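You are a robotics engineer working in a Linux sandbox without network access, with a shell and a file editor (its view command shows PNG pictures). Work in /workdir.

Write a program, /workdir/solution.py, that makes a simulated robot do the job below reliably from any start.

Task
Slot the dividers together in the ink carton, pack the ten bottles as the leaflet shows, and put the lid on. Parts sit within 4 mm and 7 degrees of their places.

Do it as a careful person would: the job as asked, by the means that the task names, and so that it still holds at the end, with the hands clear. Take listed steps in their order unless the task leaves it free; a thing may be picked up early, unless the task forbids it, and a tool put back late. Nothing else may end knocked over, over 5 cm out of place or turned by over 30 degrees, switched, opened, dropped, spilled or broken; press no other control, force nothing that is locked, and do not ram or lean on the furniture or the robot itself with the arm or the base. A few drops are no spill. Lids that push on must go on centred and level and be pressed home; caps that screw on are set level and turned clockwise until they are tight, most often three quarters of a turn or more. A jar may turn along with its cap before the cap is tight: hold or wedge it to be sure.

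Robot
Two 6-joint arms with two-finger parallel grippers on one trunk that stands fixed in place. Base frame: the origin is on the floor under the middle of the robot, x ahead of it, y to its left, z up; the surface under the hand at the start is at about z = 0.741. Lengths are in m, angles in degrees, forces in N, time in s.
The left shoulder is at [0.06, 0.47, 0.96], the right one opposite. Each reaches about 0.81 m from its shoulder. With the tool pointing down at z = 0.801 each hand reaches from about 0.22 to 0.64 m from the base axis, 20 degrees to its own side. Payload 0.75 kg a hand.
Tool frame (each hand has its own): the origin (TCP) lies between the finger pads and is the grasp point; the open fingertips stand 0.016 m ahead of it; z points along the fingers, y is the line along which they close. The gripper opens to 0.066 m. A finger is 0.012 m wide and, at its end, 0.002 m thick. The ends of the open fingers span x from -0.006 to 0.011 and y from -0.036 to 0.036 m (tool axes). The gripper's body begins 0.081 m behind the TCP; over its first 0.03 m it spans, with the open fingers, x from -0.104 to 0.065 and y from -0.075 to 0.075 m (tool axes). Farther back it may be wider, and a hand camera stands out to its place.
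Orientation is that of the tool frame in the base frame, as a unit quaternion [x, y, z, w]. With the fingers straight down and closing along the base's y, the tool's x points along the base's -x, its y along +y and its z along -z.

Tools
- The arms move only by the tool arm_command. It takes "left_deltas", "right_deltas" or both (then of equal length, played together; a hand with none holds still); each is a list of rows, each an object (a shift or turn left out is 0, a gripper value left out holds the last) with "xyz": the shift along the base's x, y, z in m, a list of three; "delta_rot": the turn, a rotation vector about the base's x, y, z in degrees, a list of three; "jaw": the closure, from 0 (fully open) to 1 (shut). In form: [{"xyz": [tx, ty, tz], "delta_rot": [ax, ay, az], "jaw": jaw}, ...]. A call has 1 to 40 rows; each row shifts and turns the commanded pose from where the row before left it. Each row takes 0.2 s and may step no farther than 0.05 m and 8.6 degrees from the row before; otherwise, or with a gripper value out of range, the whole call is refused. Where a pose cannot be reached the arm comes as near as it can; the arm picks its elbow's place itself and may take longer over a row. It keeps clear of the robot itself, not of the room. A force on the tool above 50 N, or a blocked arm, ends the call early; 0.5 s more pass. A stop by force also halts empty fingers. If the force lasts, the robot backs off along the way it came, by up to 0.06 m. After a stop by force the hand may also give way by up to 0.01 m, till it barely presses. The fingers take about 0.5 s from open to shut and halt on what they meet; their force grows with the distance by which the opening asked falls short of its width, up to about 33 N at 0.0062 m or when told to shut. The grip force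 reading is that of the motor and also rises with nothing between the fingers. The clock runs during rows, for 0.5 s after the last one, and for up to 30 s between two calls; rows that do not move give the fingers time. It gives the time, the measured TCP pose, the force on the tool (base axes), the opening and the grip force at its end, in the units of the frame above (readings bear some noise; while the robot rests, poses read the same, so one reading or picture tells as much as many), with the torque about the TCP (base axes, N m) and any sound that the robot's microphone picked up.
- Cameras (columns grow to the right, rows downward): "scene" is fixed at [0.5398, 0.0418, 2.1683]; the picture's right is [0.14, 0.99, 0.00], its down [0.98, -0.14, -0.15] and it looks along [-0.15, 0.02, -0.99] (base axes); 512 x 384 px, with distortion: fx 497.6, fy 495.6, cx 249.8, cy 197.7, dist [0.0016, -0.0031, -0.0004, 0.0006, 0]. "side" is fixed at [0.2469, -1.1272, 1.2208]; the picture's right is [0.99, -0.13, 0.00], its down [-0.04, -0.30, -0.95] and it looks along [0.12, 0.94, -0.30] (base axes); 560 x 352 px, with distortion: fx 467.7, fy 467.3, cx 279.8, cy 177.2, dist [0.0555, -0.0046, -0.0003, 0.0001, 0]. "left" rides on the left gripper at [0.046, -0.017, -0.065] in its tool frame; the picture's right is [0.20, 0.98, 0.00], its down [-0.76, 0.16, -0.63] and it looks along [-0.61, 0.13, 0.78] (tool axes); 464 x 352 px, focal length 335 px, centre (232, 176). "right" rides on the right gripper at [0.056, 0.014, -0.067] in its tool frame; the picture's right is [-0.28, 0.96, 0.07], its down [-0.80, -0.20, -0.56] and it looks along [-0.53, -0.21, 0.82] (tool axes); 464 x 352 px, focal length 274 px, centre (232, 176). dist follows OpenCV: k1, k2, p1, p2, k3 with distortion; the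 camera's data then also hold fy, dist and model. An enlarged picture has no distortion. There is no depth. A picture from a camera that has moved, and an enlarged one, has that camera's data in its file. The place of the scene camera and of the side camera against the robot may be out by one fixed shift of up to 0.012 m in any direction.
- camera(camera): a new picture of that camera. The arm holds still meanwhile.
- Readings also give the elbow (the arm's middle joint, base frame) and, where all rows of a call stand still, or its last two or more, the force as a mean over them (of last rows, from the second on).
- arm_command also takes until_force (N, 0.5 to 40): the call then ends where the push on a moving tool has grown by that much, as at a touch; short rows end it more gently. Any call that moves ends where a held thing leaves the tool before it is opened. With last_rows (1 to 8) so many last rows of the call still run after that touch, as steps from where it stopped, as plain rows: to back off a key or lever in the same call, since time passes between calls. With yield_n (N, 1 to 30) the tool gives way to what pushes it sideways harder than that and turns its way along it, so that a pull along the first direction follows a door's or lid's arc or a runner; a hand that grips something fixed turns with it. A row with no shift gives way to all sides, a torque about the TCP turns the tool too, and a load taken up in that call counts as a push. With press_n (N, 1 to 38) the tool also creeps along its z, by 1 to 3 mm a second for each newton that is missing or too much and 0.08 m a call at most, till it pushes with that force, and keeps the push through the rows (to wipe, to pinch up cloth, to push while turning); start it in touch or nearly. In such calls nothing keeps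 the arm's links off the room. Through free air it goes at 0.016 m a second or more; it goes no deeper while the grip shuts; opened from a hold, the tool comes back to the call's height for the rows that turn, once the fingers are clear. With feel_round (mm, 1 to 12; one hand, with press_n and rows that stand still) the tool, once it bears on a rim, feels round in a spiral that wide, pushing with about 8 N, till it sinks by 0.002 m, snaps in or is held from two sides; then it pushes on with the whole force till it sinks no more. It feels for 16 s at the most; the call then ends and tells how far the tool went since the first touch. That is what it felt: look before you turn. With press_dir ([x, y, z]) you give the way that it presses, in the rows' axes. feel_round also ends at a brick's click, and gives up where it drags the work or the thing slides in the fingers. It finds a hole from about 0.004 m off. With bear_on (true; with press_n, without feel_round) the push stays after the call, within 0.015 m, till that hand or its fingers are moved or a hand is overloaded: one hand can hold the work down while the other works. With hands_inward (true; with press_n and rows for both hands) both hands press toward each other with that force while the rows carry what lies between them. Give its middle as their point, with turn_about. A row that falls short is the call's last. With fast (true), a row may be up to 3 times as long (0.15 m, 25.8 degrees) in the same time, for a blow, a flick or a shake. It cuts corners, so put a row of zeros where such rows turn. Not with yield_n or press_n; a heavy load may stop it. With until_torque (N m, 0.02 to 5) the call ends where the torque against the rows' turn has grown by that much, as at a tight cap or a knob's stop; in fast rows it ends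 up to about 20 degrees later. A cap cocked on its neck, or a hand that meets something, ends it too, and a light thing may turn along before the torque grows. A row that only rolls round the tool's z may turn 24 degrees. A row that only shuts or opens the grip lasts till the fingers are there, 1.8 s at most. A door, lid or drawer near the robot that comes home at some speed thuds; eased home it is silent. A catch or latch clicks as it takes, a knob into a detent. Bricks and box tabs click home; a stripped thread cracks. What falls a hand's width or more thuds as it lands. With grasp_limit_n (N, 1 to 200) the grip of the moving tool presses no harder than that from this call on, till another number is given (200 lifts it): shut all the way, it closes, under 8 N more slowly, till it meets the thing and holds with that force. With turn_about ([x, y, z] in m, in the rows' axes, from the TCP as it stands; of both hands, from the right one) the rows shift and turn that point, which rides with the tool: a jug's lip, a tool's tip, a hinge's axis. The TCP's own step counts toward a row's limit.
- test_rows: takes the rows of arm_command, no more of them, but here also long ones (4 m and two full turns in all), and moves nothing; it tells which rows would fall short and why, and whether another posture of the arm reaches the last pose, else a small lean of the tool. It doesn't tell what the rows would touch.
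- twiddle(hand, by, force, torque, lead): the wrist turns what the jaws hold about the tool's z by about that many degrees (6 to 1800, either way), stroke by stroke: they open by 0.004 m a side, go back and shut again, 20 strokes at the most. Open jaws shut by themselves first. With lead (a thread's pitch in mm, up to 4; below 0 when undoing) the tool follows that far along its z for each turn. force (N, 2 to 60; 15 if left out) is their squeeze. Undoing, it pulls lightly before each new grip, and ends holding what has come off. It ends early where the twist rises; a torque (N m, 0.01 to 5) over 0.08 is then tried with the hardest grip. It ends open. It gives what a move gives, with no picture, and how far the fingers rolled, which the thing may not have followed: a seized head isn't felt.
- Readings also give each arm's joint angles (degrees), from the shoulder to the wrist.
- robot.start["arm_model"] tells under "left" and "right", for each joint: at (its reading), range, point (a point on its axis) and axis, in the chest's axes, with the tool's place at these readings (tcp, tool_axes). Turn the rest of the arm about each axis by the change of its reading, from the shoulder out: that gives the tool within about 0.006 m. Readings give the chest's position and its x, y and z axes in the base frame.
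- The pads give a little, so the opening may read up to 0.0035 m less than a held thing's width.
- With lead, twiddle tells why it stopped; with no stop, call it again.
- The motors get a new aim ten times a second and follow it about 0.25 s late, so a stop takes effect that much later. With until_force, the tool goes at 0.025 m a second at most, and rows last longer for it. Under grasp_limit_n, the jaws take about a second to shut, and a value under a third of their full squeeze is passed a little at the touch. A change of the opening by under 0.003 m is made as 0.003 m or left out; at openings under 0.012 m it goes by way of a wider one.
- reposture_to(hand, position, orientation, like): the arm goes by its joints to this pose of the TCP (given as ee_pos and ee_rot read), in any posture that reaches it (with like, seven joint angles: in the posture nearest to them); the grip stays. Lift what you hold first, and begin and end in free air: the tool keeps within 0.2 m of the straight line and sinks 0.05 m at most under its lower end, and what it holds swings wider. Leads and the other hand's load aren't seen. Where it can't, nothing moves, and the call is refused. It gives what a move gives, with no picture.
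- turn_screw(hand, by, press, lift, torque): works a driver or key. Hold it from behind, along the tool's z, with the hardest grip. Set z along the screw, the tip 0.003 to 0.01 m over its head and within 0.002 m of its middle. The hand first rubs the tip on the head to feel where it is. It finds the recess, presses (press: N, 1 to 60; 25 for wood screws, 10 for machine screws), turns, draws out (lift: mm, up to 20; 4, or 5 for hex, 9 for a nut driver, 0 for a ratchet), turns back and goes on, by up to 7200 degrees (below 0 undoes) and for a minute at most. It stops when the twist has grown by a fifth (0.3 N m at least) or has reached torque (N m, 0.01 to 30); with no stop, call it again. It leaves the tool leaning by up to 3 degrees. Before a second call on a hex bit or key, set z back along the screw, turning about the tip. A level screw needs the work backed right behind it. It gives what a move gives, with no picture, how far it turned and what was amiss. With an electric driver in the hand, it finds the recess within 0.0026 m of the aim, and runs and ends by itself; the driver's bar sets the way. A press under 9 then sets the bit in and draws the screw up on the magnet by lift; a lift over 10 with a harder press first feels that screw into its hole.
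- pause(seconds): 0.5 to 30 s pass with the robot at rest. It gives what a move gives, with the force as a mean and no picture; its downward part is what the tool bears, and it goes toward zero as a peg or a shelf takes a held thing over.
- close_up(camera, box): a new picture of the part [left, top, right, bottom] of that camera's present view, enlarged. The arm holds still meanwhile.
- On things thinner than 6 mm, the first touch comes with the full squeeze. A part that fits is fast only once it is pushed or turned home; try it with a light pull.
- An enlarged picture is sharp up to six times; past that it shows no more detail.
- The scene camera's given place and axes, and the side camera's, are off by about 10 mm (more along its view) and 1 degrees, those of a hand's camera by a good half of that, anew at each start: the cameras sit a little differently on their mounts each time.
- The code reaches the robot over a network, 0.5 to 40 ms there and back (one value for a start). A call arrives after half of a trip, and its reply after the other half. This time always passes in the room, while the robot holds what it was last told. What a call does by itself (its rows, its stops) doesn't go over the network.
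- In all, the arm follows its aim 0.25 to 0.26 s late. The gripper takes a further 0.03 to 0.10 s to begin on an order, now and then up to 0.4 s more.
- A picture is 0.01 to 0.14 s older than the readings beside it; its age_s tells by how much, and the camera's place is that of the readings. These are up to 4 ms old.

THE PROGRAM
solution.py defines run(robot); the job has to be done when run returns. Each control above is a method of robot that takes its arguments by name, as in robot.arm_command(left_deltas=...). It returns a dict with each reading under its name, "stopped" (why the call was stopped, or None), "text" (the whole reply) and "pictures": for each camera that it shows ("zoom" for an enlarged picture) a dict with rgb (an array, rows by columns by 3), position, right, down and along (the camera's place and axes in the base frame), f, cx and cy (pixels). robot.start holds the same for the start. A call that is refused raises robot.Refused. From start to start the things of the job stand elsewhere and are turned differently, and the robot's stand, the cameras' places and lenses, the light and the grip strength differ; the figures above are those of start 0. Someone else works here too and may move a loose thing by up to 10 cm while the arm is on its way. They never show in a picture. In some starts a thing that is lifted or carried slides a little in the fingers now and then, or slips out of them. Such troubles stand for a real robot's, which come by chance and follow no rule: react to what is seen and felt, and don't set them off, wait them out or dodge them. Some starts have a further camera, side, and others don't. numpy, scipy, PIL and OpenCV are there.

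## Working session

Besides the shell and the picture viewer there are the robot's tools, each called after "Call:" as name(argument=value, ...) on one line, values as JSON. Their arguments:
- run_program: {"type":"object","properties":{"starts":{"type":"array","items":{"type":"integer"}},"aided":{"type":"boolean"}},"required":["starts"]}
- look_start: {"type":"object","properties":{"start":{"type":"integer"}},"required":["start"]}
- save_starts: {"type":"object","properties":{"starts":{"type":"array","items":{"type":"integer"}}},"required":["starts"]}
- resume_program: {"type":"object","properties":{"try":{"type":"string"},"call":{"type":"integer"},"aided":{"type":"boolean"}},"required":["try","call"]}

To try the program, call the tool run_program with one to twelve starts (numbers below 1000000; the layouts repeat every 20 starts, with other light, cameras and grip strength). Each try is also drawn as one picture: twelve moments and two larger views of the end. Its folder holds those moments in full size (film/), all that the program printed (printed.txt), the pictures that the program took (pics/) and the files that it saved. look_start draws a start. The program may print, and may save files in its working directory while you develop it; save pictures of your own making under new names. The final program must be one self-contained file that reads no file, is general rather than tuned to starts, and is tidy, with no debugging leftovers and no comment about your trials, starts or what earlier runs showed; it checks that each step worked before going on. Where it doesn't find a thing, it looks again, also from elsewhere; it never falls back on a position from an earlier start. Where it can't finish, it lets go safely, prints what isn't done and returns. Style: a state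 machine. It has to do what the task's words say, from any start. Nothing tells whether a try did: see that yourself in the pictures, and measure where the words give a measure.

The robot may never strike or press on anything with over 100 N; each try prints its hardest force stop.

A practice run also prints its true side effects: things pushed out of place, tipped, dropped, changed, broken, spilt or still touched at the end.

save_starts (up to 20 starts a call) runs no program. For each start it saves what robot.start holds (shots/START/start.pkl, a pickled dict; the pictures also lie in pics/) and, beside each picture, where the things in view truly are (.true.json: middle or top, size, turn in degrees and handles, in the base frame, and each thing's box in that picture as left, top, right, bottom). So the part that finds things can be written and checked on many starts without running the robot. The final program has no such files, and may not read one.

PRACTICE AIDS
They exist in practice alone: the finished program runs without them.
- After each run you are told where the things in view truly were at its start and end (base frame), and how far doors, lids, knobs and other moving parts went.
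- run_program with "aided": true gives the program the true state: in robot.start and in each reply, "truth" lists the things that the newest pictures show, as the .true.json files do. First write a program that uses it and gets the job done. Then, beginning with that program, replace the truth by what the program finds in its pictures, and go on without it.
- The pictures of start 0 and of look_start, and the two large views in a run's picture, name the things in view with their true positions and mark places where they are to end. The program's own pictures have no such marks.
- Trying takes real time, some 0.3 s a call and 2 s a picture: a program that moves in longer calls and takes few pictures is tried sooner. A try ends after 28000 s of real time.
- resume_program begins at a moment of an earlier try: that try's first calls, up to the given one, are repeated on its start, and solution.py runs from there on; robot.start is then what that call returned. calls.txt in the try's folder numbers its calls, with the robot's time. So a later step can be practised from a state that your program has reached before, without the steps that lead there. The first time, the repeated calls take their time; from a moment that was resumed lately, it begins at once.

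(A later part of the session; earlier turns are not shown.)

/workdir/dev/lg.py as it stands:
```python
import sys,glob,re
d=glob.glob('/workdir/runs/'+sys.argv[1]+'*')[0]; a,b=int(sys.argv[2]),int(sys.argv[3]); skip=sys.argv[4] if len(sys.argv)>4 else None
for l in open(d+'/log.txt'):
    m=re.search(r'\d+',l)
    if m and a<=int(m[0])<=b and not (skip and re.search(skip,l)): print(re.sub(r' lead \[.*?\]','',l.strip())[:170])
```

```bash
cd /workdir && cat src/50_arm*
```

```text
# ------------------------------------------------------------------------------------- the arms

JOINT_SIGNS = {"left": np.array([-1, 1, 1, -1, 1, -1]), "right": np.ones(6)}
LOWEST_JOINTS = np.array([-110, -70, 36, -125, 20, -165]) * DEG
HIGHEST_JOINTS = np.array([110, 68, 160, 125, 112, 165]) * DEG
FULL_GAP, APPROACH = 0.066, 0.07
PLATFORM_FRONT, PLATFORM_TOP, COLUMN_RADIUS = 0.179, 0.837, 0.112
SAG = np.array([0, -1.3, -0.5, 0, 0.2, 0]) * DEG
TOOL_PLAY = spread(0.2, 0.2, 0.2, 0.05, 0.05, 0.05)


class Setback(Exception):
    """A step did not go as planned."""


def camera_pose(shot):
    pose = np.eye(4)
    pose[:3] = np.column_stack([shot["right"], shot["down"], shot["along"], shot["position"]])
    return to_pose(to_step(pose))


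def slack(reading):
    """How far friction makes the joints trail their aim; at the shoulder it grows with the reach."""
    return np.array([0.09, 0.75 + 1.05 * norm(joint_frames(reading)[-1][:2, 3]), 0.35, 0.08, 0.22, 0.09]) * DEG


def gap_between(balls, others):
    distances = norm(balls[0][..., None, :] - others[0], axis=-1)
    return np.min(distances - balls[1][:, None] - others[1], axis=(-2, -1))


class Arm:
    """One arm with its hand and camera. Poses that go in or out are true ones, not readings."""

    def __init__(self, robot, world, side):
        self.robot, self.world, self.side, self.partner = robot, world, side, None
        belief = world.belief
        self.joints = ToolFrame(belief, Frame(belief, None, SHOULDERS[side], spread(10, 4, 1.5, 0.4, 0.4, 0)))
        self.tool = Frame(belief, self.joints, IDENTITY, TOOL_PLAY)
        self.take_readings(robot.start)
        mount = inv(self.as_read(self.joints.reading)) @ camera_pose(robot.start["pictures"][side])
        self.camera = Frame(belief, self.tool, mount, spread(5, 5, 8, 0.7, 0.7, 0.7))
        self.wish = self.heading = self.sag = self.command = None
        self.start_afresh()

    @property
    def pose(self):
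        return self.tool.pose

    @property
    def intent(self):
        """Where the tool would come to rest if nothing were in its way."""
        return self.joints.frames_at(self.wish)[-1]

    def as_read(self, reading):
        """The tool pose that the robot itself reckons from joint readings."""
        return SHOULDERS[self.side] @ joint_frames(reading)[-1]

    def start_afresh(self):
        """At the start and after a stop, the robot's command is what holds the arm where it is."""
        self.wish, self.heading, self.sag = self.joints.reading, np.zeros(6), SAG
        self.command = self.as_read(self.wish + SAG)

    def take_readings(self, reply):
        angles = np.delete(reply[f"{self.side}_joint angles"], 2) * DEG * JOINT_SIGNS[self.side]
        tool = joint_frames(angles)[-1]
        tool[:3, 3] = reply[f"{self.side}_ee_pos"] - SHOULDERS[self.side][:3, 3]
        self.joints.reading, self.gap = joints_for(tool), reply[f"{self.side}_finger_gap"]
        self.world.belief.reset(self.tool.span, TOOL_PLAY)

    # What the arm can do.

    def strain(self, poses):
        """A cost that grows toward the joints' limits, and is infinite beyond them."""
        q = self.joints.reading_for(poses)
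        room = np.minimum(q - LOWEST_JOINTS, HIGHEST_JOINTS - q)
        return np.where(np.all(room > 0, axis=-1), np.sum(ramp(room, 20 * DEG, 0) ** 2, axis=-1), np.inf)

    def bearing(self, poses):
        """The direction of places as seen from the shoulder."""
        way = poses[..., :2, 3] - SHOULDERS[self.side][:2, 3]
        return np.arctan2(way[..., 1], way[..., 0])

    def body(self, gap):
        """The hand as balls in the tool frame: their centres and radii."""
        fingers = finger_points(gap).reshape(-1, 3)
        balls = [(x, y, -93, 15) for x in (-12, 12) for y in range(-64, 65, 16)]
        balls += [(-10, 0, -125, 35), (0, 0, -160, 35), (0, 0, -200, 40),
                  (-60, 0, -125, 22), (-85, 0, -118, 29), (-100, 0, -110, 28)]
        balls = np.vstack([np.multiply(balls, MM), np.r_[(self.camera.nominal @ shift(z=-0.012))[:3, 3], 0.02]])
        return np.vstack([fingers, balls[:, :3]]), np.r_[np.zeros(len(fingers)), balls[:, 3]]

    def balls(self, reading):
        """The hand and the forearm at these joint readings, as balls in the base frame."""
        frames, (centres, radii) = self.joints.frames_at(reading), self.body(0)
        forearm = np.linspace(frames[2][:3, 3], frames[3][:3, 3], 8)
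        return np.vstack([carry(frames[-1], centres[radii > 0]), forearm]), np.r_[radii[radii > 0], np.full(8, 0.04)]

    def clearance(self, poses, gap, solids):
        """The least distance from the hand, at each of these poses, to the table, the solids and the robot.

        The robot guards its own body by the pose as read, not by the true one.
        """
        centres, radii = self.body(gap)
        points = carry(poses, centres)
        x, y, z = np.moveaxis(carry(self.as_read(self.joints.reading_for(poses)), centres), -1, 0)
        distances = [points[..., 2] - self.world.table.pose[2, 3], self.world.distance(points, solids),
                     np.maximum(x - PLATFORM_FRONT, z - PLATFORM_TOP),
                     np.hypot(x - SHOULDERS[self.side][0, 3], y - SHOULDERS[self.side][1, 3]) - COLUMN_RADIUS]
        return np.min(np.min(distances, axis=0) - radii, axis=-1)

    def elbow_room(self, poses, solids):
        """The open hand's clearance, also from the other arm as that stands now."""
        centres, radii = self.body(FULL_GAP)
        apart = gap_between((carry(poses, centres), radii), self.partner.balls(self.partner.joints.reading))
        return np.minimum(self.clearance(poses, FULL_GAP, solids), apart)

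    def hulls(self):
        """Convex parts of the arm, for what they hide from a camera."""
        frames, cube = self.joints.frames_at(self.joints.reading), np.column_stack(grid(*[(-1, 1)] * 3))
        parts = [np.vstack([carry(a, 0.04 * cube), carry(b, 0.04 * cube)])
                 for a, b in itertools.pairwise([frames[1], frames[2], frames[3], self.pose @ shift(z=-0.13)])]
        for middle, half in (((0, 0, -93), (30, 77, 14)), ((-75, 0, -115), (43, 24, 28))):
            parts.append(carry(self.pose, (middle + cube * half) * MM))
        return parts + [carry(self.camera.pose @ shift(z=-0.012), 0.014 * cube)]

    def fingers(self):
        return [carry(self.pose, finger) for finger in finger_points(self.gap)]

    # Moving.

    def drive(self, wishes, gap=None, rest=0, **options):
        """Sends rows for the joint readings that are wished, allowing for each joint's sag and friction."""
        rows = []
        for wish in wishes:
            self.heading = np.where(np.abs(wish - self.wish) > 0.03 * DEG, np.sign(wish - self.wish), self.heading)
            self.sag = SAG + (self.sag - SAG) * np.exp(-np.abs(wish - self.wish).max() / (40 * DEG))
            command = self.as_read(wish + self.sag + self.heading * slack(wish))
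            step = step_between(self.command, command)
            parts = 1 + int(max(norm(step[:3]) / 0.049, norm(step[3:]) / (8.5 * DEG)))
            rows += [{"xyz": (step[:3] / parts).tolist(), "delta_rot": (step[3:] / parts / DEG).tolist()}] * parts
            self.wish, self.command = wish, command
        rows += [{}] * rest
        if gap is not None:
            rows[0] = dict(rows[0], jaw=float(np.clip(1 - gap / FULL_GAP, 0, 1)))
        for first in range(0, len(rows), 40):
            reply = self.robot.arm_command(**{f"{self.side}_deltas": rows[first:first + 40]}, **options)
            self.take_readings(reply)
            trouble = reply["stopped"] or next((key for key in reply if "out of reach" in key), None)
            if trouble:
                self.start_afresh()
                raise Setback(f"the {self.side} arm stopped: {trouble}")

    def learn(self, start, wishes):
        """Corrects the sag by how far a free move missed, unless the shoulder has merely stuck."""
        miss, heading = self.wish - self.joints.reading, self.heading[1]
        one_way = np.all(np.diff(wishes[:, 1], prepend=start[1]) * heading > -0.03 * DEG)
        followed = one_way and (self.joints.reading - start)[1] * heading > 0.3 * DEG
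        miss[1] *= followed or miss[1] * heading > 0
        self.sag, self.wish = self.sag + miss, self.joints.reading

    def readings_along(self, start, end, pace):
        step = step_between(start, end)
        count = 1 + int(max(norm(step[:3]) / pace, norm(step[3:]) / (6 * DEG)))
        parts = np.outer(np.arange(1, count + 1) / count, step)
        poses = to_pose(parts) @ start
        poses[:, :3, 3] = start[:3, 3] + parts[:, :3]
        return self.joints.reading_for(poses)

    def follow(self, readings, touching=False, **options):
        """Leads the joints through these readings. Free moves teach how far they trail their aim."""
        if np.isnan(readings).any():
            raise Setback(f"a pose is out of the {self.side} arm's reach")
        start = self.joints.reading
        self.drive(readings, **options)
        if not touching:
            if norm(step_between(self.pose, self.intent)[:3]) > 0.03:
                raise Setback(f"the {self.side} arm is held back")
            self.learn(start, np.array(readings))

    def go(self, goal, pace=0.025, **options):
        """Goes in a straight line; pace is the length of a row."""
        self.follow(self.readings_along(self.intent, goal, pace), **options)

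    def swayed(self, pose, offset):
        """The pose in which the waist and the wrist, which have little friction, shift a load by a level offset."""
        out, aside = turn("z", -self.bearing(pose))[:2, :2] @ offset
        radius = norm((pose - SHOULDERS[self.side])[:2, 3])
        return self.joints.frames_at(self.joints.reading_for(pose) + [aside / radius, 0, 0, 0, -out / 0.25, 0])[-1]

    def wiggle(self, goal, width=1.5 * MM):
        """Goes to a pose that is near, while the load is swayed to all sides."""
        poses = [self.swayed(goal, width * np.sin([2 * phase, phase])) for phase in np.linspace(0, 2 * np.pi, 13)]
        self.follow(self.joints.reading_for(np.array(poses)), touching=True)

    def settle(self, goal, tip=np.zeros(3), tolerance=0.6 * MM, tries=5):
        """Nudges a point of the tool frame to where it is at the goal, at the height that it has.

        The shoulder, which has by far the most friction, stays as it is.
        """
        allowed = np.r_[tolerance, tolerance, spread(0, 0, 1.2, 0.8, 0.8, 0.4)[2:]]
        reluctance = np.diag((np.array([1.5, 0.01, 1, 1.5, 1.5, 2]) * DEG) ** -2.0)
        for _ in range(tries):
            miss = step_between(self.pose @ shift(*tip), goal @ shift(*tip)) * [1, 1, 0, 1, 1, 1]
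            if norm(miss[:2]) > 0.02:
                raise Setback(f"the {self.side} arm is held back")
            if np.all(np.abs(miss) < allowed * [1, 1, 1, 1.5, 1.5, 1]):
                return
            twists = joint_twists(self.joints.frames_at(self.joints.reading))
            jacobian = own_steps(shift(*carry(self.pose, tip)[0]), twists) / allowed[:, None]
            nudge = np.linalg.solve(jacobian.T @ jacobian + reluctance, jacobian.T @ (miss / allowed))
            self.heading = self.heading * [1, 0, 1, 1, 1, 1]
            self.follow([self.wish + 0.8 * nudge])

    def reach(self, goal, gap):
        """Goes to a grasp; the last part of the way runs along the fingers."""
        if np.any(np.abs(to_step(inv(self.pose) @ goal @ shift(z=-APPROACH))) > spread(20, 20, 20, 10, 10, 10)):
            self.travel(goal @ shift(z=-APPROACH))
        self.go(goal @ shift(z=-0.045), gap=gap)
        self.go(goal @ shift(z=-0.027), pace=0.01)
        self.settle(goal @ shift(z=-0.027), tolerance=2 * MM)
        self.go(goal @ shift(z=-0.005), pace=0.01)
        self.go(goal, pace=0.005)
        self.settle(goal, tolerance=1 * MM, tries=3)

    def relax(self):
        """Leaves the shoulder to its friction, so that the hand does not sink when it lets go."""
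        self.heading = self.heading * [1, 0, 1, 1, 1, 1]
        self.drive([self.wish], rest=1)

    def withdraw(self):
        """Backs away along the fingers, and opens them wide once they are clear."""
        self.wish, start = self.joints.reading, self.pose
        self.go(start @ shift(z=-0.05), pace=0.01)
        self.go(start @ shift(z=-APPROACH), gap=FULL_GAP, rest=2)

    def travel(self, goal, room=0.025, **options):
        """Goes to a pose in free air, over whatever stands between."""
        start, held = self.intent, self.world.riders(self.tool)
        solids, routes = self.world.solids(*held), []
        for rise, inward in itertools.product((0, 0.02, 0.04, 0.07, 0.11), (0, 25 * DEG)):
            level = max(start[2, 3], goal[2, 3]) + rise
            ends = [raised(end, min(level - end[2, 3], 2 * rise)) for end in (start, goal)]
            up, down = self.readings_along(start, ends[0], 0.03), self.readings_along(ends[1], goal, 0.03)
            swing = self.joints.reading_for(ends[1]) - up[-1]
            if np.isnan(np.vstack([up, swing, down])).any():
                continue
            count = 2 + int(np.max((np.abs(swing) + 2 * inward) / (np.array([4, 4, 6, 6, 6, 7]) * DEG)))
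            share = np.arange(1, count + 1)[:, None] / count
            across = up[-1] + share * swing + np.sin(np.pi * share) * inward * np.array([0, -0.8, 1, 0, -0.2, 0])
            poses = self.joints.frames_at(across)[-1]
            clearance = self.elbow_room(poses, solids).min()
            for thing in held:
                skin = carry(poses @ thing.local, self.world.scale * skin_of(thing.shape))
                clearance = min(clearance, self.world.distance(skin, solids).min())
            routes.append((clearance, np.vstack([up, across, down]) if rise else across))
            if clearance >= room:
                break
        clearance, readings = max(routes, key=lambda route: route[0], default=(0, None))
        if clearance <= 2 * MM:
            raise Setback(f"the {self.side} arm has no free way")
        self.follow(readings, **options)

    def rise(self):
        """Goes straight up until the hand and its load are above the things."""
        height = self.world.table.pose[2, 3] + 0.17 - self.pose[2, 3]
        if height > 0:
            self.wish = self.joints.reading
            readings = self.readings_along(self.pose, raised(self.pose, height), 0.01)
            readings = readings[np.isfinite(readings).all(axis=1)]
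            if len(readings):
                self.follow(readings, touching=True)

    def touch_down(self):
        """Goes straight down until something bears the hand or its load."""
        while self.pose[2, 3] - self.intent[2, 3] < 0.008:
            self.go(raised(self.intent, -0.005), touching=True)

    def park(self):
        """Goes to the robot's side, clear of the other arm and of the scene camera's view."""
        side = np.sign(SHOULDERS[self.side][1, 3])
        goal = shift(0.22, 0.68 * side, 1.03) @ turn("z", 0.9 * side) @ POINTING_DOWN
        if norm(step_between(self.pose, goal)[:3]) > 0.06:
            self.travel(goal, room=0.04)

    def set_gap(self, gap, force=200, rest=1):
        self.drive([], gap=gap, rest=1 + rest, grasp_limit_n=force)

    def viewpoint(self, place, distance=0.2, tilt=0.0, swerve=0.0, roll=0.0):
        """A pose from which the camera sees a place past the fingers, as near to the wish as may be."""
        farther, tilts, share = grid((0, 0.04, 0.08, 0.14, 0.22), np.arange(-20, 61, 10) * DEG, (1, 0.6, 0.2))
        poses = (shift(*place[:3, 3]) @ turn("z", self.bearing(place)) @ turn("y", -tilts)
                 @ turn("x", swerve * share) @ POINTING_DOWN @ turn("z", roll * share)
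                 @ shift(0.36 * (distance + farther) - 0.03, 0, -distance - farther))
        cost = (self.strain(poses) + 8 * farther + 2 * np.abs(tilts - tilt) + 2 * (1 - share)
                + np.where(self.elbow_room(poses, self.world.solids()) > 0.05, 0, np.inf))
        return poses[cost.argmin()] if np.isfinite(cost.min()) else None


class Cameras:
    """Takes pictures, with the robot's own parts marked in them."""

    def __init__(self, robot, world, arms):
        self.robot, self.world, self.arms = robot, world, arms
        self.scene = Frame(world.belief, None, camera_pose(robot.start["pictures"]["scene"]),
                           spread(12, 12, 20, 1, 1, 1))

    def shot(self, camera, left=0.0, top=0.0, part=1.0):
        """An enlarged part of a camera's view, given in shares of its width and height."""
        height, width = self.robot.start["pictures"][camera]["rgb"].shape[:2]
        box = [round(left * width), round(top * height), round((left + part) * width), round((top + part) * height)]
        return self.robot.close_up(camera=camera, box=box)["pictures"]["zoom"]

    def develop(self, shot, frame):
        picture = Picture(shot, frame)
        for arm in self.arms:
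            doubt = np.sqrt(np.diag(self.world.belief.cov)[arm.camera.span][:3].max())
            for hull in arm.fingers() + ([] if frame is arm.camera else arm.hulls()):
                picture.cover(hull, 1.2 * MM + 1.5 * doubt)
        return picture

    def from_hand(self, arm, with_fingers=False):
        shot = self.shot(arm.side)
        arm.joints.reading = joints_for(inv(SHOULDERS[arm.side]) @ camera_pose(shot) @ inv(arm.camera.nominal))
        if with_fingers:
            fingers = Thing(self.world, "fingers", OPEN_FINGERS, arm.tool)
            self.world.measure(Picture(shot, arm.camera), fingers, restarts=40)
        return self.develop(shot, arm.camera)

    def close_look(self, arm, place, *view, with_fingers=False):
        """Takes a hand to a viewpoint for a picture of a place; None if it has no such viewpoint."""
        goal = None if self.world.riders(arm.tool) else arm.viewpoint(place, *view)
        if goal is None:
            return None
        arm.travel(goal, room=0.04, gap=FULL_GAP, rest=1)
        return self.from_hand(arm, with_fingers)

    def overview(self):
        """The scene camera's whole view at nearly three times its plain sharpness."""
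        corners = itertools.product((0, 0.328, 0.656), repeat=2)
        tiles = [self.shot("scene", left, top, 0.344) for left, top in corners]
        return self.develop(stitch(self.shot("scene"), tiles), self.scene)
```

```bash
cd /workdir && cat src/60_plan*; cat dev/launch.sh; cat dev/ed.py
```

```text
# ------------------------------------------------------------------------------------ planning

CARRYING_HEIGHT = 0.106
HALF_TURNS = turn("z", np.array([0, np.pi]))
ANY_TURN = turn("z", np.arange(0, 360, 10) * DEG)

BETWEEN_PADS = spread(4, 0.1, 5, 0.3, 8, 0.25)
DANGLING = spread(4, 0.5, 5, 5, 6, 2)

Handling = namedtuple("Handling", "grips costs symmetries width opening force play")
Move = namedtuple("Move", "cost arm thing handling grip symmetry base place seat")


def pinch(places, tilts):
    """Tool poses with the middle of the pads at these places, leaning by so many degrees in the pads' plane."""
    return places @ turn("y", -tilts * DEG) @ POINTING_DOWN @ shift(-2.7 * MM, 0, -8 * MM)


def cheapest(moves):
    return min(filter(None, moves), key=lambda move: move.cost, default=None)


class Planner:
    """Chooses the arm, the grip and the place for each move.

    With a variety above zero it also takes grips that are not the cheapest.
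    """

    def __init__(self, world, arms):
        self.world, self.arms = world, arms
        self.variety = 0

    def handlings(self, thing, packing):
        """The ways to hold a thing."""
        world, sized = self.world, self.world.sized
        tilts = np.arange(-40, 41, 10)
        if thing in world.bottles:
            low, best, high = (45, 55, 115) if thing.is_lying else (-20, 10, 35 if packing else 60)
            tilts = np.arange(low, high + 1, 5)
            yield Handling(pinch(sized(z=BOTTLE_HEIGHT - 9.5), tilts), ((tilts - best) / 20) ** 2,
                           HALF_TURNS if thing.is_lying else ANY_TURN, 2 * CAP_RADIUS * MM, 0.036, 200, BETWEEN_PADS)
            if thing.is_lying and not packing:
                heights, tilts = grid((40, 28, 16), np.arange(45, 140, 10))
                yield Handling(pinch(sized(z=heights), tilts), 1 + ((tilts - 65) / 30) ** 2 + ((heights - 40) / 15) ** 2,
                               HALF_TURNS, 2 * BODY_RADIUS * MM, 0.052, 200, BETWEEN_PADS)
        elif thing is world.carton:
            side, along, tilts = grid(np.arange(4), (0, -30, 30, -60, 60), np.arange(-50, 51, 10))
            on_end = side % 2
            places = turn("z", side * np.pi / 2) @ sized(
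                along / (1 + 1.4 * on_end), (np.where(on_end, *CARTON_SIZE[:2]) - WALL) / 2, CARTON_SIZE[2] - 13)
            yield Handling(pinch(places, tilts), (tilts / 35) ** 2 + (along / 20) ** 2 + 1.5 * on_end,
                           HALF_TURNS, WALL * MM, 0.02, 15, DANGLING)
        elif thing is world.lid:
            rolls, tilts = grid(tilts, tilts)
            yield Handling(pinch(sized(z=HANDLE_HEIGHT) @ turn("x", rolls * DEG), tilts),
                           (tilts / 20) ** 2 + (rolls / 12) ** 2, HALF_TURNS, 2 * HANDLE_RADIUS * MM, 0.03, 200, DANGLING)
        else:
            offset, opening = (0, 0.028) if thing is world.long_divider else (-20, 0.016)
            yield Handling(pinch(sized(offset, 0, CARD_HEIGHT - 12), tilts), (tilts / 20) ** 2,
                           HALF_TURNS, CARD_THICKNESS * MM, opening, 200, BETWEEN_PADS)

    def stance(self, thing):
        """The pose of a thing, with a divider that leans in its slot taken as upright."""
        return raised(on_ground(thing.pose), thing.pose[2, 3]) if thing in self.world.dividers else thing.pose

    def awkwardness(self, arm, tools, gap, solids, lift=CARRYING_HEIGHT):
        """The cost of taking a thing up, or putting it down, at each of these tool poses."""
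        roll = np.nan_to_num(arm.joints.reading_for(tools)[..., [3, 5]])
        cost = (arm.strain(tools) + arm.strain(tools @ shift(z=-APPROACH))
                + arm.strain(raised(tools, lift)) + np.sum((roll / [0.8, 2.2]) ** 2, axis=-1))
        possible = np.isfinite(cost)
        if possible.any():
            way = tools[possible][:, None] @ shift(z=-np.array([0, 0.02, APPROACH]))
            clearance = arm.clearance(way, gap, solids).min(axis=1)
            cost[possible] += np.where(clearance > 1.5 * MM, 4 * ramp(clearance, 9 * MM, 1.5 * MM) ** 2, np.inf)
        return cost

    def best_move(self, thing, base, places, extra=0.0, surcharge=None):
        """The cheapest Move of a thing to one of the places on a base frame, or None.

        Further costs may be given: extra for each place, and surcharge as a function of the Move.
        """
        packing = base is self.world.carton.frame
        solids, best, bar = self.world.solids(thing), None, np.inf
        for arm, handling in itertools.product(self.arms, self.handlings(thing, packing)):
            taking = self.awkwardness(arm, self.stance(thing) @ handling.symmetries @ handling.grips[:, None],
                                      handling.opening, solids)
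            taking += (handling.costs + self.variety * RANDOM.random(len(taking)))[:, None]
            taking += self.variety * (RANDOM.random() + RANDOM.random(len(handling.symmetries)))
            for k in np.argsort(taking.min(axis=1)):
                if taking[k].min() + np.min(extra) >= bar:
                    break
                ends = places[:, None] @ handling.symmetries
                costs = (taking[k].min() + np.reshape(extra, (-1, 1))
                         + self.awkwardness(arm, base.pose @ ends @ handling.grips[k], handling.opening, solids))
                choice = np.unravel_index(costs.argmin(), costs.shape)
                move = Move(costs[choice], arm, thing, handling, handling.grips[k],
                            handling.symmetries[taking[k].argmin()], base, ends[choice],
                            places[choice[0]] if packing else None)
                if surcharge and move.cost < bar:
                    move = move._replace(cost=move.cost + surcharge(move))
                if move.cost < bar:
                    best, bar = move, move.cost
        return best

    def steadying(self, move):
        """The cost, and the grip on the long divider, for the other hand to keep it up during a move."""
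        helper, divider = move.arm.partner, self.world.long_divider
        along, tilts, flips = grid((-85, -75, -45, 45, 75, 85), np.arange(-50, 51, 5), (0, np.pi))
        grips = pinch(self.world.sized(along, 0, CARD_HEIGHT - 6) @ turn("z", flips), tilts)
        tools = divider.pose @ grips
        costs = self.awkwardness(helper, tools, 0.028, self.world.solids(divider), lift=0) + (tilts / 50) ** 2
        end = move.base.pose @ move.place @ move.grip
        worker = [move.arm.balls(move.arm.joints.reading_for(pose)) for pose in
                  [end @ shift(z=-APPROACH), *raised(end, np.linspace(0, CARRYING_HEIGHT, 4))]]
        for k in np.flatnonzero(np.isfinite(costs)):
            apart = min(gap_between(helper.balls(helper.joints.reading_for(tools[k])), balls) for balls in worker)
            costs[k] += 6 * ramp(apart, 0.06, 0.015) ** 2 if apart > 0.015 else np.inf
        return costs.min(), grips[costs.argmin()]

    def rack_pull(self):
        """The shift that takes the rack far enough from the robot's body for a hand to get at all dividers."""
        rack = self.world.rack
        arm, away = self.nearest_arm(rack), rack.pose[:3, 1] * np.sign(rack.pose[0, 1])
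        handling = next(self.handlings(self.world.short_dividers[0], True))
        places = [self.stance(divider) @ handling.symmetries for divider in self.world.riders(rack.frame)]
        for length in (0, 0.02, 0.033):
            tools = [shift(*(length - 0.008) * away) @ place @ handling.grips[:, None] for place in places]
            if all(self.awkwardness(arm, choices, handling.opening, []).min() < 4 for choices in tools):
                break
        return length * away

    def effort(self, arm, places, tilts):
        """The cost of working above places with the best of these outward tilts."""
        above = shift(places[..., 0, 3], places[..., 1, 3], self.world.table.pose[2, 3] + 0.18)
        above = above @ turn("z", arm.bearing(places))
        return np.min([arm.strain(pinch(above, tilt)) + (tilt / 25) ** 2 for tilt in tilts], axis=0)

    def nearest_arm(self, thing):
        return min(self.arms, key=lambda arm: norm((thing.pose - SHOULDERS[arm.side])[:2, 3]))

    def crowding(self, shape, places, solids):
        """How near the solids come to a shape that is put at each of these places on the table."""
        distances = np.full(len(places), 0.2)
        for other, pose in solids:
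            near = norm(places[:, :2, 3] - pose[:2, 3], axis=1) < shape.extent + other.extent + 0.06
            points = carry(inv(places[near] @ stretch(self.world.scale)) @ pose, skin_of(other)[::2])
            points[..., 2] = 1 * MM
            distances[near] = np.minimum(distances[near], distance_to(shape, points).min(axis=1))
        return distances

    def work_place(self):
        """Where on the table the carton is best packed, and the bottles that are in the way there.

        Both hands have the most room in a carton that points about 30 degrees past the helping arm's shoulder.
        """
        world = self.world
        x, y, yaw = grid(np.arange(0.25, 0.48, 0.02), np.arange(-0.16, 0.17, 0.02), np.arange(0, 180, 15) * DEG)
        places = np.vstack([[world.carton.frame.local], shift(x, y) @ turn("z", yaw)])
        slots = places[:, None] @ world.sized(SLOTS[:2])
        cells = places[:, None] @ world.sized(*grid((-2 * CELL_PITCH, 2 * CELL_PITCH), (-22, 22)))
        cost = (2 * self.effort(self.nearest_arm(world.rack), slots, [0]).max(axis=1)
                + self.effort(self.nearest_arm(world.lid), places, [0]))
        helper = self.nearest_arm(world.rack).partner
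        cost += 50 * (np.abs(np.sin(yaw_of(places) - helper.bearing(places))) - 0.5) ** 2
        for arm in self.arms:
            share = np.mean([self.nearest_arm(bottle) is arm for bottle in world.bottles])
            cost += (0.3 + 2 * share) * self.effort(arm, cells, range(0, 31, 5)).clip(max=20).mean(axis=1)
        margin = world.inside_table(carry(places, border(*CARTON_SIZE[:2], 300) * MM * world.scale)).min(axis=1)
        cost += np.where(margin > 8 * MM, 2 * ramp(margin, 0.035, 0.008) ** 2, np.inf)
        cost[0] -= 1.5
        places, cost = places[np.isfinite(cost)], cost[np.isfinite(cost)]
        if not len(places):
            raise Setback("there is no place on the table where both hands reach the carton")
        room = self.crowding(CARTON, places, world.solids(world.carton, *world.bottles))
        bottles = [bottle for bottle in world.bottles if bottle.found]
        in_the_way = np.array([self.crowding(CARTON, places, [(bottle.shape, bottle.pose)]) < 0.012
                               for bottle in bottles])
        cost += np.where(room > 0.012, ramp(room, 0.04, 0.012), 100) + 0.8 * in_the_way.sum(axis=0)
        return places[cost.argmin()], list(itertools.compress(bottles, in_the_way[:, cost.argmin()]))

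    def move_aside(self, thing, goals=None, reserved=None):
        """A Move of a thing to a free spot on the table, from which one grip can take it on to a goal.

        A bottle that lies is set upright, or failing that is laid down with its cap toward the robot.
        """
        world = self.world
        yaws = [0] if thing in world.bottles and not thing.is_lying else np.arange(0, 180, 30) * DEG
        x, y, yaw = grid(np.arange(0.22, 0.66, 0.025), np.arange(-0.6, 0.62, 0.025), yaws)
        places = shift(x, y) @ turn("z", yaw)
        solids = world.solids(thing) + ([] if reserved is None else [(CARTON, reserved)])
        room = self.crowding(thing.shape, places, solids)
        margin = world.inside_table(carry(places, skin_of(thing.shape))).min(axis=1)
        way = norm(places[:, :2, 3] - thing.pose[:2, 3], axis=1)
        cost = np.min([self.effort(arm, places, [tilt]) + (0 if goals is None else self.effort(arm, goals, [tilt]).min())
                       for arm in self.arms for tilt in range(0, 31, 5)], axis=0)
        cost = 2 * cost + np.where((room > 0.018) & (margin > 0.02) & (way > 0.03), 2 * ramp(room, 0.06, 0.018) + way, np.inf)
        choices = [(places, cost)]
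        if thing.is_lying:
            choices.append((places @ turn("z", 105 * DEG) @ inv(world.bottle_side),
                            np.where(np.minimum(room, margin) > 0.06, cost + 4 * np.abs(yaw - 75 * DEG), np.inf)))
        for places, cost in choices:
            order = np.argsort(cost)[:np.isfinite(cost).sum()]
            for first in range(0, min(len(order), 100 * len(yaws) + 200), 30):
                some = order[first:first + 30]
                move = self.best_move(thing, world.table, places[some], cost[some])
                if move:
                    return move
        return None

    def detour(self, things, goals):
        """A Move after which one of these things is easier to get at: of the thing, or of a bottle beside it."""
        world = self.world
        move = cheapest(self.move_aside(thing, goals) for thing in things if thing not in world.dividers)
        neighbours = [(min(self.crowding(bottle.shape, bottle.pose[None], [(thing.shape, thing.pose)])[0]
                           for thing in things), bottle)
                      for bottle in world.riders(world.table) if bottle in world.bottles and bottle not in things]
        for distance, bottle in sorted(neighbours, key=lambda entry: entry[0]):
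            if not move and distance < 0.08:
                move = self.move_aside(bottle, reserved=on_ground(things[0].pose))
        return move
#!/bin/bash
cd /workdir && python3 dev/build.py && mkdir -p frozen && rm -f frozen/*.py && cp dev/main.py dev/harness.py dev/dbg.py frozen/ && { [ -f dev/hooks.py ] && cp dev/hooks.py frozen/; true; }
sed -i "s#/workdir/dev#/workdir/frozen#g" frozen/*.py
echo "import sys; sys.path.insert(0,'/workdir/frozen'); from harness import run" > solution.py
python3 dev/harness.py runs/031_start418 70 2>&1 | tail -5; grep -E "^[0-9]+ t" /tmp/rp/log.txt | tail -1 | cut -c1-80
def rep(f,*pairs):
    f='/workdir/src/'+f if '/' not in f else f
    import glob; f=glob.glob(f+'*')[0]; s=open(f).read()
    for a,b in zip(pairs[::2],pairs[1::2]):
        assert s.count(a)==1,(s.count(a),a)
        s=s.replace(a,b)
    open(f,'w').write(s)
def between(f,a,b,new):
    import glob; f=glob.glob('/workdir/src/'+f+'*')[0]; s=open(f).read()
    i=s.index(a); j=s.index(b,i) if b else len(s)
    open(f,'w').write(s[:i]+new+s[j:])
```

```bash
cd /workdir/dev && export OMP_NUM_THREADS=1 && python3 lg.py 034_start301 171 470 'mv|bottle' | cut -c1-200 | head -120
```

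```text
see 171 short divider q0.28 n116 [-1.3 -0.3 0.4 -0.3 -0.3 -0.1] sd [8.2 0.3 5.5 0.3 8 0.3] FAIL
PRINT 171 Setback: the short divider does not sit in the fingers as it should.
172 t298 RECOVER>survey
see 183 carton q0.87 n652 [-0.3 0.2 0 0 0 0.1] sd [0.1 0.1 0.6 0.1 0 0.1]
see 183 lid q0.90 n584 [-0.1 0.3 0 0 0 0] sd [0.3 0.1 0.6 0.1 0 0.1]
see 183 rack q0.74 n258 [0.5 -2.3 0 0 0 0.1] sd [0.2 0.2 0.6 0.1 0 0.1]
183 t302 SURVEY>seek missing [] ['red', 'black', 'blue']
183 t302 SEEK>carry
184 t307 CARRY>align
see 185 short divider q0.23 n147 [0 0 0 0 0 0] sd [8.2 0.3 5.5 0.3 8 0.3] FAIL
PRINT 185 Setback: the short divider does not sit in the fingers as it should.
186 t308 RECOVER>survey
see 197 carton q0.87 n652 [0 0 0 0 0 0] sd [0.1 0.1 0.5 0 0 0.1]
see 197 lid q0.90 n584 [0 0 0 0 0 0] sd [0.3 0.1 0.6 0 0 0.1]
see 197 rack q0.72 n263 [0 -0.1 0 0 0 0] sd [0.2 0.2 0.6 0 0 0.1]
197 t313 SURVEY>seek missing [] ['red', 'black', 'blue']
197 t313 SEEK>carry
198 t318 CARRY>align
see 199 short divider q0.27 n141 [0 0 0 0 0 0] sd [8.2 0.3 5.5 0.3 8 0.3] FAIL
PRINT 199 Setback: the short divider does not sit in the fingers as it should.
200 t319 RECOVER>put_back
200 t319 PUT_BACK>survey
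see 211 carton q0.87 n652 [0 0 0 0 0 0] sd [0.1 0.1 0.5 0 0 0.1]
see 211 lid q0.89 n584 [0 0 0 0 0 0] sd [0.3 0.1 0.6 0 0 0.1]
see 211 rack q0.72 n263 [0 0.1 0 0 0 0] sd [0.2 0.2 0.6 0 0 0.1]
211 t324 SURVEY>seek missing [] ['red', 'black', 'blue']
211 t324 SEEK>carry
212 t329 CARRY>align
see 213 short divider q0.33 n131 [0 0 0 0 0 0] sd [8.2 0.3 5.5 0.3 8 0.3] FAIL
PRINT 213 Setback: the short divider does not sit in the fingers as it should.
214 t330 RECOVER>survey
see 225 carton q0.87 n652 [0 0 0 0 0 0] sd [0.1 0.1 0.5 0 0 0.1]
see 225 lid q0.90 n584 [0 0 0 0 0 0] sd [0.3 0.1 0.5 0 0 0.1]
see 225 rack q0.73 n262 [0 0 0 0 0 0] sd [0.2 0.2 0.6 0 0 0.1]
225 t334 SURVEY>seek missing [] ['red', 'black', 'blue']
225 t334 SEEK>carry
226 t340 CARRY>align
see 227 short divider q0.57 n124 [-1.2 0.3 -2.5 0.3 3.9 0.1] sd [0.4 0.2 0.9 0.1 0.5 0.2]
see 230 short divider q0.80 n116 [0 0 0.2 0 -0.1 0.1] sd [0.4 0.1 0.8 0.1 0.4 0.2]
see 230 rack q0.73 n77 [-0.6 0 0 0 0 -0.2] sd [0.1 1.5 0.2 0.1 0.1 0.1]
see 230 long divider q0.71 n244 [0.1 0.4 -0.1 0 0 0.1] sd [0.2 0.2 0.3 0.2 0.2 0.2]
see 230 short divider q0.94 n227 [0 0.2 -0.1 1 0 0] sd [0.3 0.2 0.3 0.2 0.2 0.1]
see 230 short divider q0.94 n167 [-0.2 -0.4 -0.1 -3.1 0.2 -0.3] sd [0.4 0.3 0.3 0.3 0.2 0.1]
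see 230 short divider q0.98 n36 [-0.2 0.1 0 0.2 0 0] sd [0.5 0.5 0.4 0.3 0.3 0.6]
233 t346 ALIGN>lower est [-0.1 0.3 19.7 -0.1 -0.2 0.1]
237 t352 LOWER>release est [0.8 -2.1 -1.3 -0.5 0.1 0.1]
240 t356 RELEASE>verify
see 241 rack q0.72 n78 [0.1 0 0 0 0 0.2] sd [0.1 1.6 0.2 0.1 0.1 0.2]
see 241 long divider q0.77 n585 [0.1 -2.1 0 0 0 -0.2] sd [0.2 0.2 0.3 0.2 0.2 0.1]
see 241 short divider q0.95 n132 [0 -0.4 0.1 0.1 0 0] sd [0.3 0.3 0.3 0.3 0.2 0.1]
see 241 short divider q0.96 n72 [0.2 -0.9 0 2.8 0 0.1] sd [0.7 0.5 0.4 0.5 0.2 0.2]
see 241 short divider q0.91 n238 [0.1 0.2 -0.2 -0.7 0 0] sd [0.5 0.2 0.6 0.2 0.4 0.1]
see 241 short divider q0.95 n111 [0.1 0.1 0 0 0 0] sd [0.5 0.5 0.4 0.4 0.3 0.3]
see 241 short divider q0.91 n227 [0 0 0 0 0 0] sd [0.3 0.2 0.3 0.2 0.2 0.1]
see 242 rack q0.75 n76 [0 0 0 0 0 0] sd [0.1 1.5 0.2 0.1 0.1 0.2]
see 242 long divider q0.78 n585 [0 0 0 0 0 0.1] sd [0.2 0.2 0.3 0.2 0.2 0.1]
see 242 short divider q0.95 n132 [0 0 0 0 0 0] sd [0.3 0.3 0.3 0.3 0.2 0.1]
see 242 short divider q0.95 n73 [0 0.2 0 -0.6 0 0] sd [0.9 0.5 0.4 0.5 0.2 0.2]
see 242 short divider q0.91 n238 [0 -0.1 0 0 0 0.1] sd [0.3 0.2 0.3 0.2 0.2 0.1]
see 242 short divider q0.96 n111 [0 0 0 0 0 0] sd [0.5 0.5 0.4 0.5 0.3 0.3]
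see 242 long divider q0.78 n636 [0 0 0 0 0 0] sd [0.2 0.2 0.3 0.2 0.2 0.1]
242 t356 VERIFY>choose est [0.1 0.1 -0.3 -0.7 0 0.1]
PICK 242 4 short divider True
see 244 rack q0.84 n137 [0.2 -0.2 0 0 0 0] sd [0.1 0.1 0.2 0.1 0.1 0.1]
see 244 long divider q0.59 n56 [-0.3 -0.2 -0.1 0.2 0 0.1] sd [0.3 0.5 0.4 0.7 0.2 0.7]
see 244 short divider q0.86 n228 [0 0.3 0.1 0.4 0 0.1] sd [0.2 0.3 0.3 0.3 0.2 0.1]
see 244 short divider q0.89 n243 [-0.3 0.5 0.1 1.6 0.1 -0.1] sd [0.2 0.2 0.3 0.2 0.2 0.1]
see 244 short divider q0.82 n69 [0.1 -0.1 0 1.2 0 0] sd [0.2 0.4 0.4 0.4 0.2 0.4]
see 244 short divider q0.83 n238 [0.2 0.1 0.1 0.2 0.1 0] sd [0.3 0.2 0.3 0.2 0.2 0.1]
see 244 short divider q0.83 n229 [0 0 0 0 0 0] sd [0.3 0.2 0.3 0.2 0.2 0.1]
244 t358 INSPECT>grasp
250 t365 GRASP>take_up
see 252 rack q0.77 n99 [-0.2 -0.2 0 0 0 0.4] sd [0.2 0.1 0.3 0.1 0.1 0.1]
253 t368 TAKE_UP>carry
254 t372 CARRY>align
see 255 short divider q0.91 n115 [-0.9 0.1 -0.9 0.1 0.5 0.1] sd [0.3 0.1 0.7 0.1 0.3 0.2]
255 t372 PUT_BACK>survey
256 t377 CARRY>align
see 257 short divider q0.69 n143 [0 0 0.1 0 0 0] sd [0.3 0.1 0.8 0.1 0.3 0.2]
see 260 short divider q0.69 n125 [-0.2 -0.1 -0.4 -0.1 0.3 0] sd [0.3 0.1 0.8 0.1 0.4 0.2]
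see 260 rack q0.77 n105 [-0.3 0.3 0 0 0 0.1] sd [0.2 0.1 0.3 0.1 0.1 0.1]
see 260 short divider q0.90 n103 [0.3 -0.2 0 -0.1 0 -0.2] sd [0.2 0.3 0.4 0.3 0.2 0.3]
see 260 short divider q0.89 n140 [0.1 0 0 -0.5 0 -0.2] sd [0.2 0.3 0.3 0.2 0.2 0.3]
see 260 short divider q0.85 n29 [0.2 -0.1 0.1 -0.6 0 -0.2] sd [0.4 0.5 0.4 0.6 0.2 0.7]
261 t382 ALIGN>lower est [0.5 0.1 19.4 -0.2 -0.1 0]
266 t391 LOWER>back_off est [0.4 3.2 11.1 0.5 0 -0.3]
267 t392 BACK_OFF>carry
268 t394 CARRY>align
see 269 short divider q0.64 n101 [-0.2 0.1 0.2 0.1 0.4 0] sd [0.3 0.1 0.8 0.1 0.4 0.2]
see 272 short divider q0.70 n107 [0 0 0.2 0 -0.1 0] sd [0.3 0.1 0.8 0.1 0.3 0.2]
see 272 rack q0.86 n112 [-0.2 -1.2 0 0 0 -0.4] sd [0.2 0.1 0.2 0.1 0.1 0.1]
see 272 short divider q0.91 n130 [-0.2 -0.1 0 -0.1 0 0.1] sd [0.2 0.3 0.4 0.3 0.2 0.3]
see 272 short divider q0.88 n138 [0 0.2 0 -1.4 0 0.1] sd [0.2 0.3 0.4 0.2 0.2 0.3]
see 272 short divider q0.92 n34 [-0.4 -0.5 -0.1 3.7 0 0.1] sd [0.6 0.6 0.4 0.7 0.3 0.7]
277 t401 ALIGN>lower est [-0.5 0.2 19.1 0 0 0]
282 t413 LOWER>back_off est [0.6 4.3 11.2 0.8 0 -0.2]
283 t415 BACK_OFF>carry
284 t416 CARRY>align
see 285 short divider q0.63 n101 [-0.2 0 0.1 0 0.3 0] sd [0.3 0.1 0.8 0.1 0.4 0.2]
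see 288 short divider q0.69 n130 [-0.1 -0.2 -0.2 -0.1 0.1 -0.1] sd [0.3 0.1 0.7 0.1 0.3 0.2]
see 288 rack q0.84 n107 [-0.3 -0.1 0 0 0 0.1] sd [0.2 0.1 0.3 0.1 0.1 0.1]
see 288 short divider q0.91 n113 [0.1 -0.1 0 0.1 0 -0.1] sd [0.2 0.3 0.4 0.3 0.2 0.3]
see 288 short divider q0.88 n136 [0 -0.2 0 2.5 0 -0.1] sd [0.2 0.3 0.4 0.2 0.2 0.4]
see 288 short divider q0.90 n30 [-0.2 0 0 0.9 0 0] sd [0.7 0.8 0.4 0.8 0.3 0.7]
see 290 rack q0.84 n176 [0 0.1 0 0 0 0] sd [0.6 0.3 0.4 0.1 0.1 0.2]
see 290 long divider q0.68 n602 [0 0.3 0.2 2.4 0 0] sd [0.6 0.5 0.4 0.5 0.1 0.2]
see 290 short divider q0.73 n227 [0.2 0.3 0.1 -0.2 0 -0.1] sd [0.7 0.4 0.4 0.4 0.2 0.3]
see 290 short divider q0.65 n197 [0.2 0.4 0.2 -1.4 0 -0.1] sd [0.7 0.5 0.4 0.4 0.2 0.4]
see 290 short divider q0.75 n225 [0.6 0.7 0.1 0.2 0.2 0] sd [0.6 0.5 0.4 0.5 0.2 0.3]
see 290 short divider q0.68 n186 [-0.2 -0.1 1.4 0 -0.3 0.2] sd [1 0.3 0.5 0.3 0.4 0.2]
294 t438 ALIGN>lower est [-0.3 0 18 0 0.1 -0.1]
298 t441 LOWER>release est [-0.1 -0.2 0.7 0.1 0.1 -0.1]
301 t445 RELEASE>verify
see 302 rack q0.80 n137 [-0.5 0.1 0 0 0 -0.1] sd [0.1 0.1 0.2 0.1 0.1 0.1]
see 302 short divider q0.86 n204 [-0.3 0.2 -0.1 0.1 0 0.3] sd [0.2 0.2 0.3 0.3 0.2 0.2]
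see 302 short divider q0.87 n243 [-0.1 0 -0.1 0.2 0 0.2] sd [0.2 0.2 0.3 0.2 0.2 0.1]
see 302 short divider q0.91 n39 [0 0.2 0 0.2 0 0.1] sd [0.6 0.4 0.3 0.4 0.3 0.5]
see 302 short divider q0.88 n239 [0.4 -0.3 0.4 0.8 -0.1 0.1] sd [0.5 0.2 0.6 0.2 0.4 0.1]
see 302 short divider q0.88 n231 [0 0 0 0 0 0] sd [0.3 0.2 0.3 0.2 0.2 0.1]
see 303 rack q0.80 n136 [0 0 0 0 0 0] sd [0.1 0.1 0.2 0.1 0.1 0.1]
```

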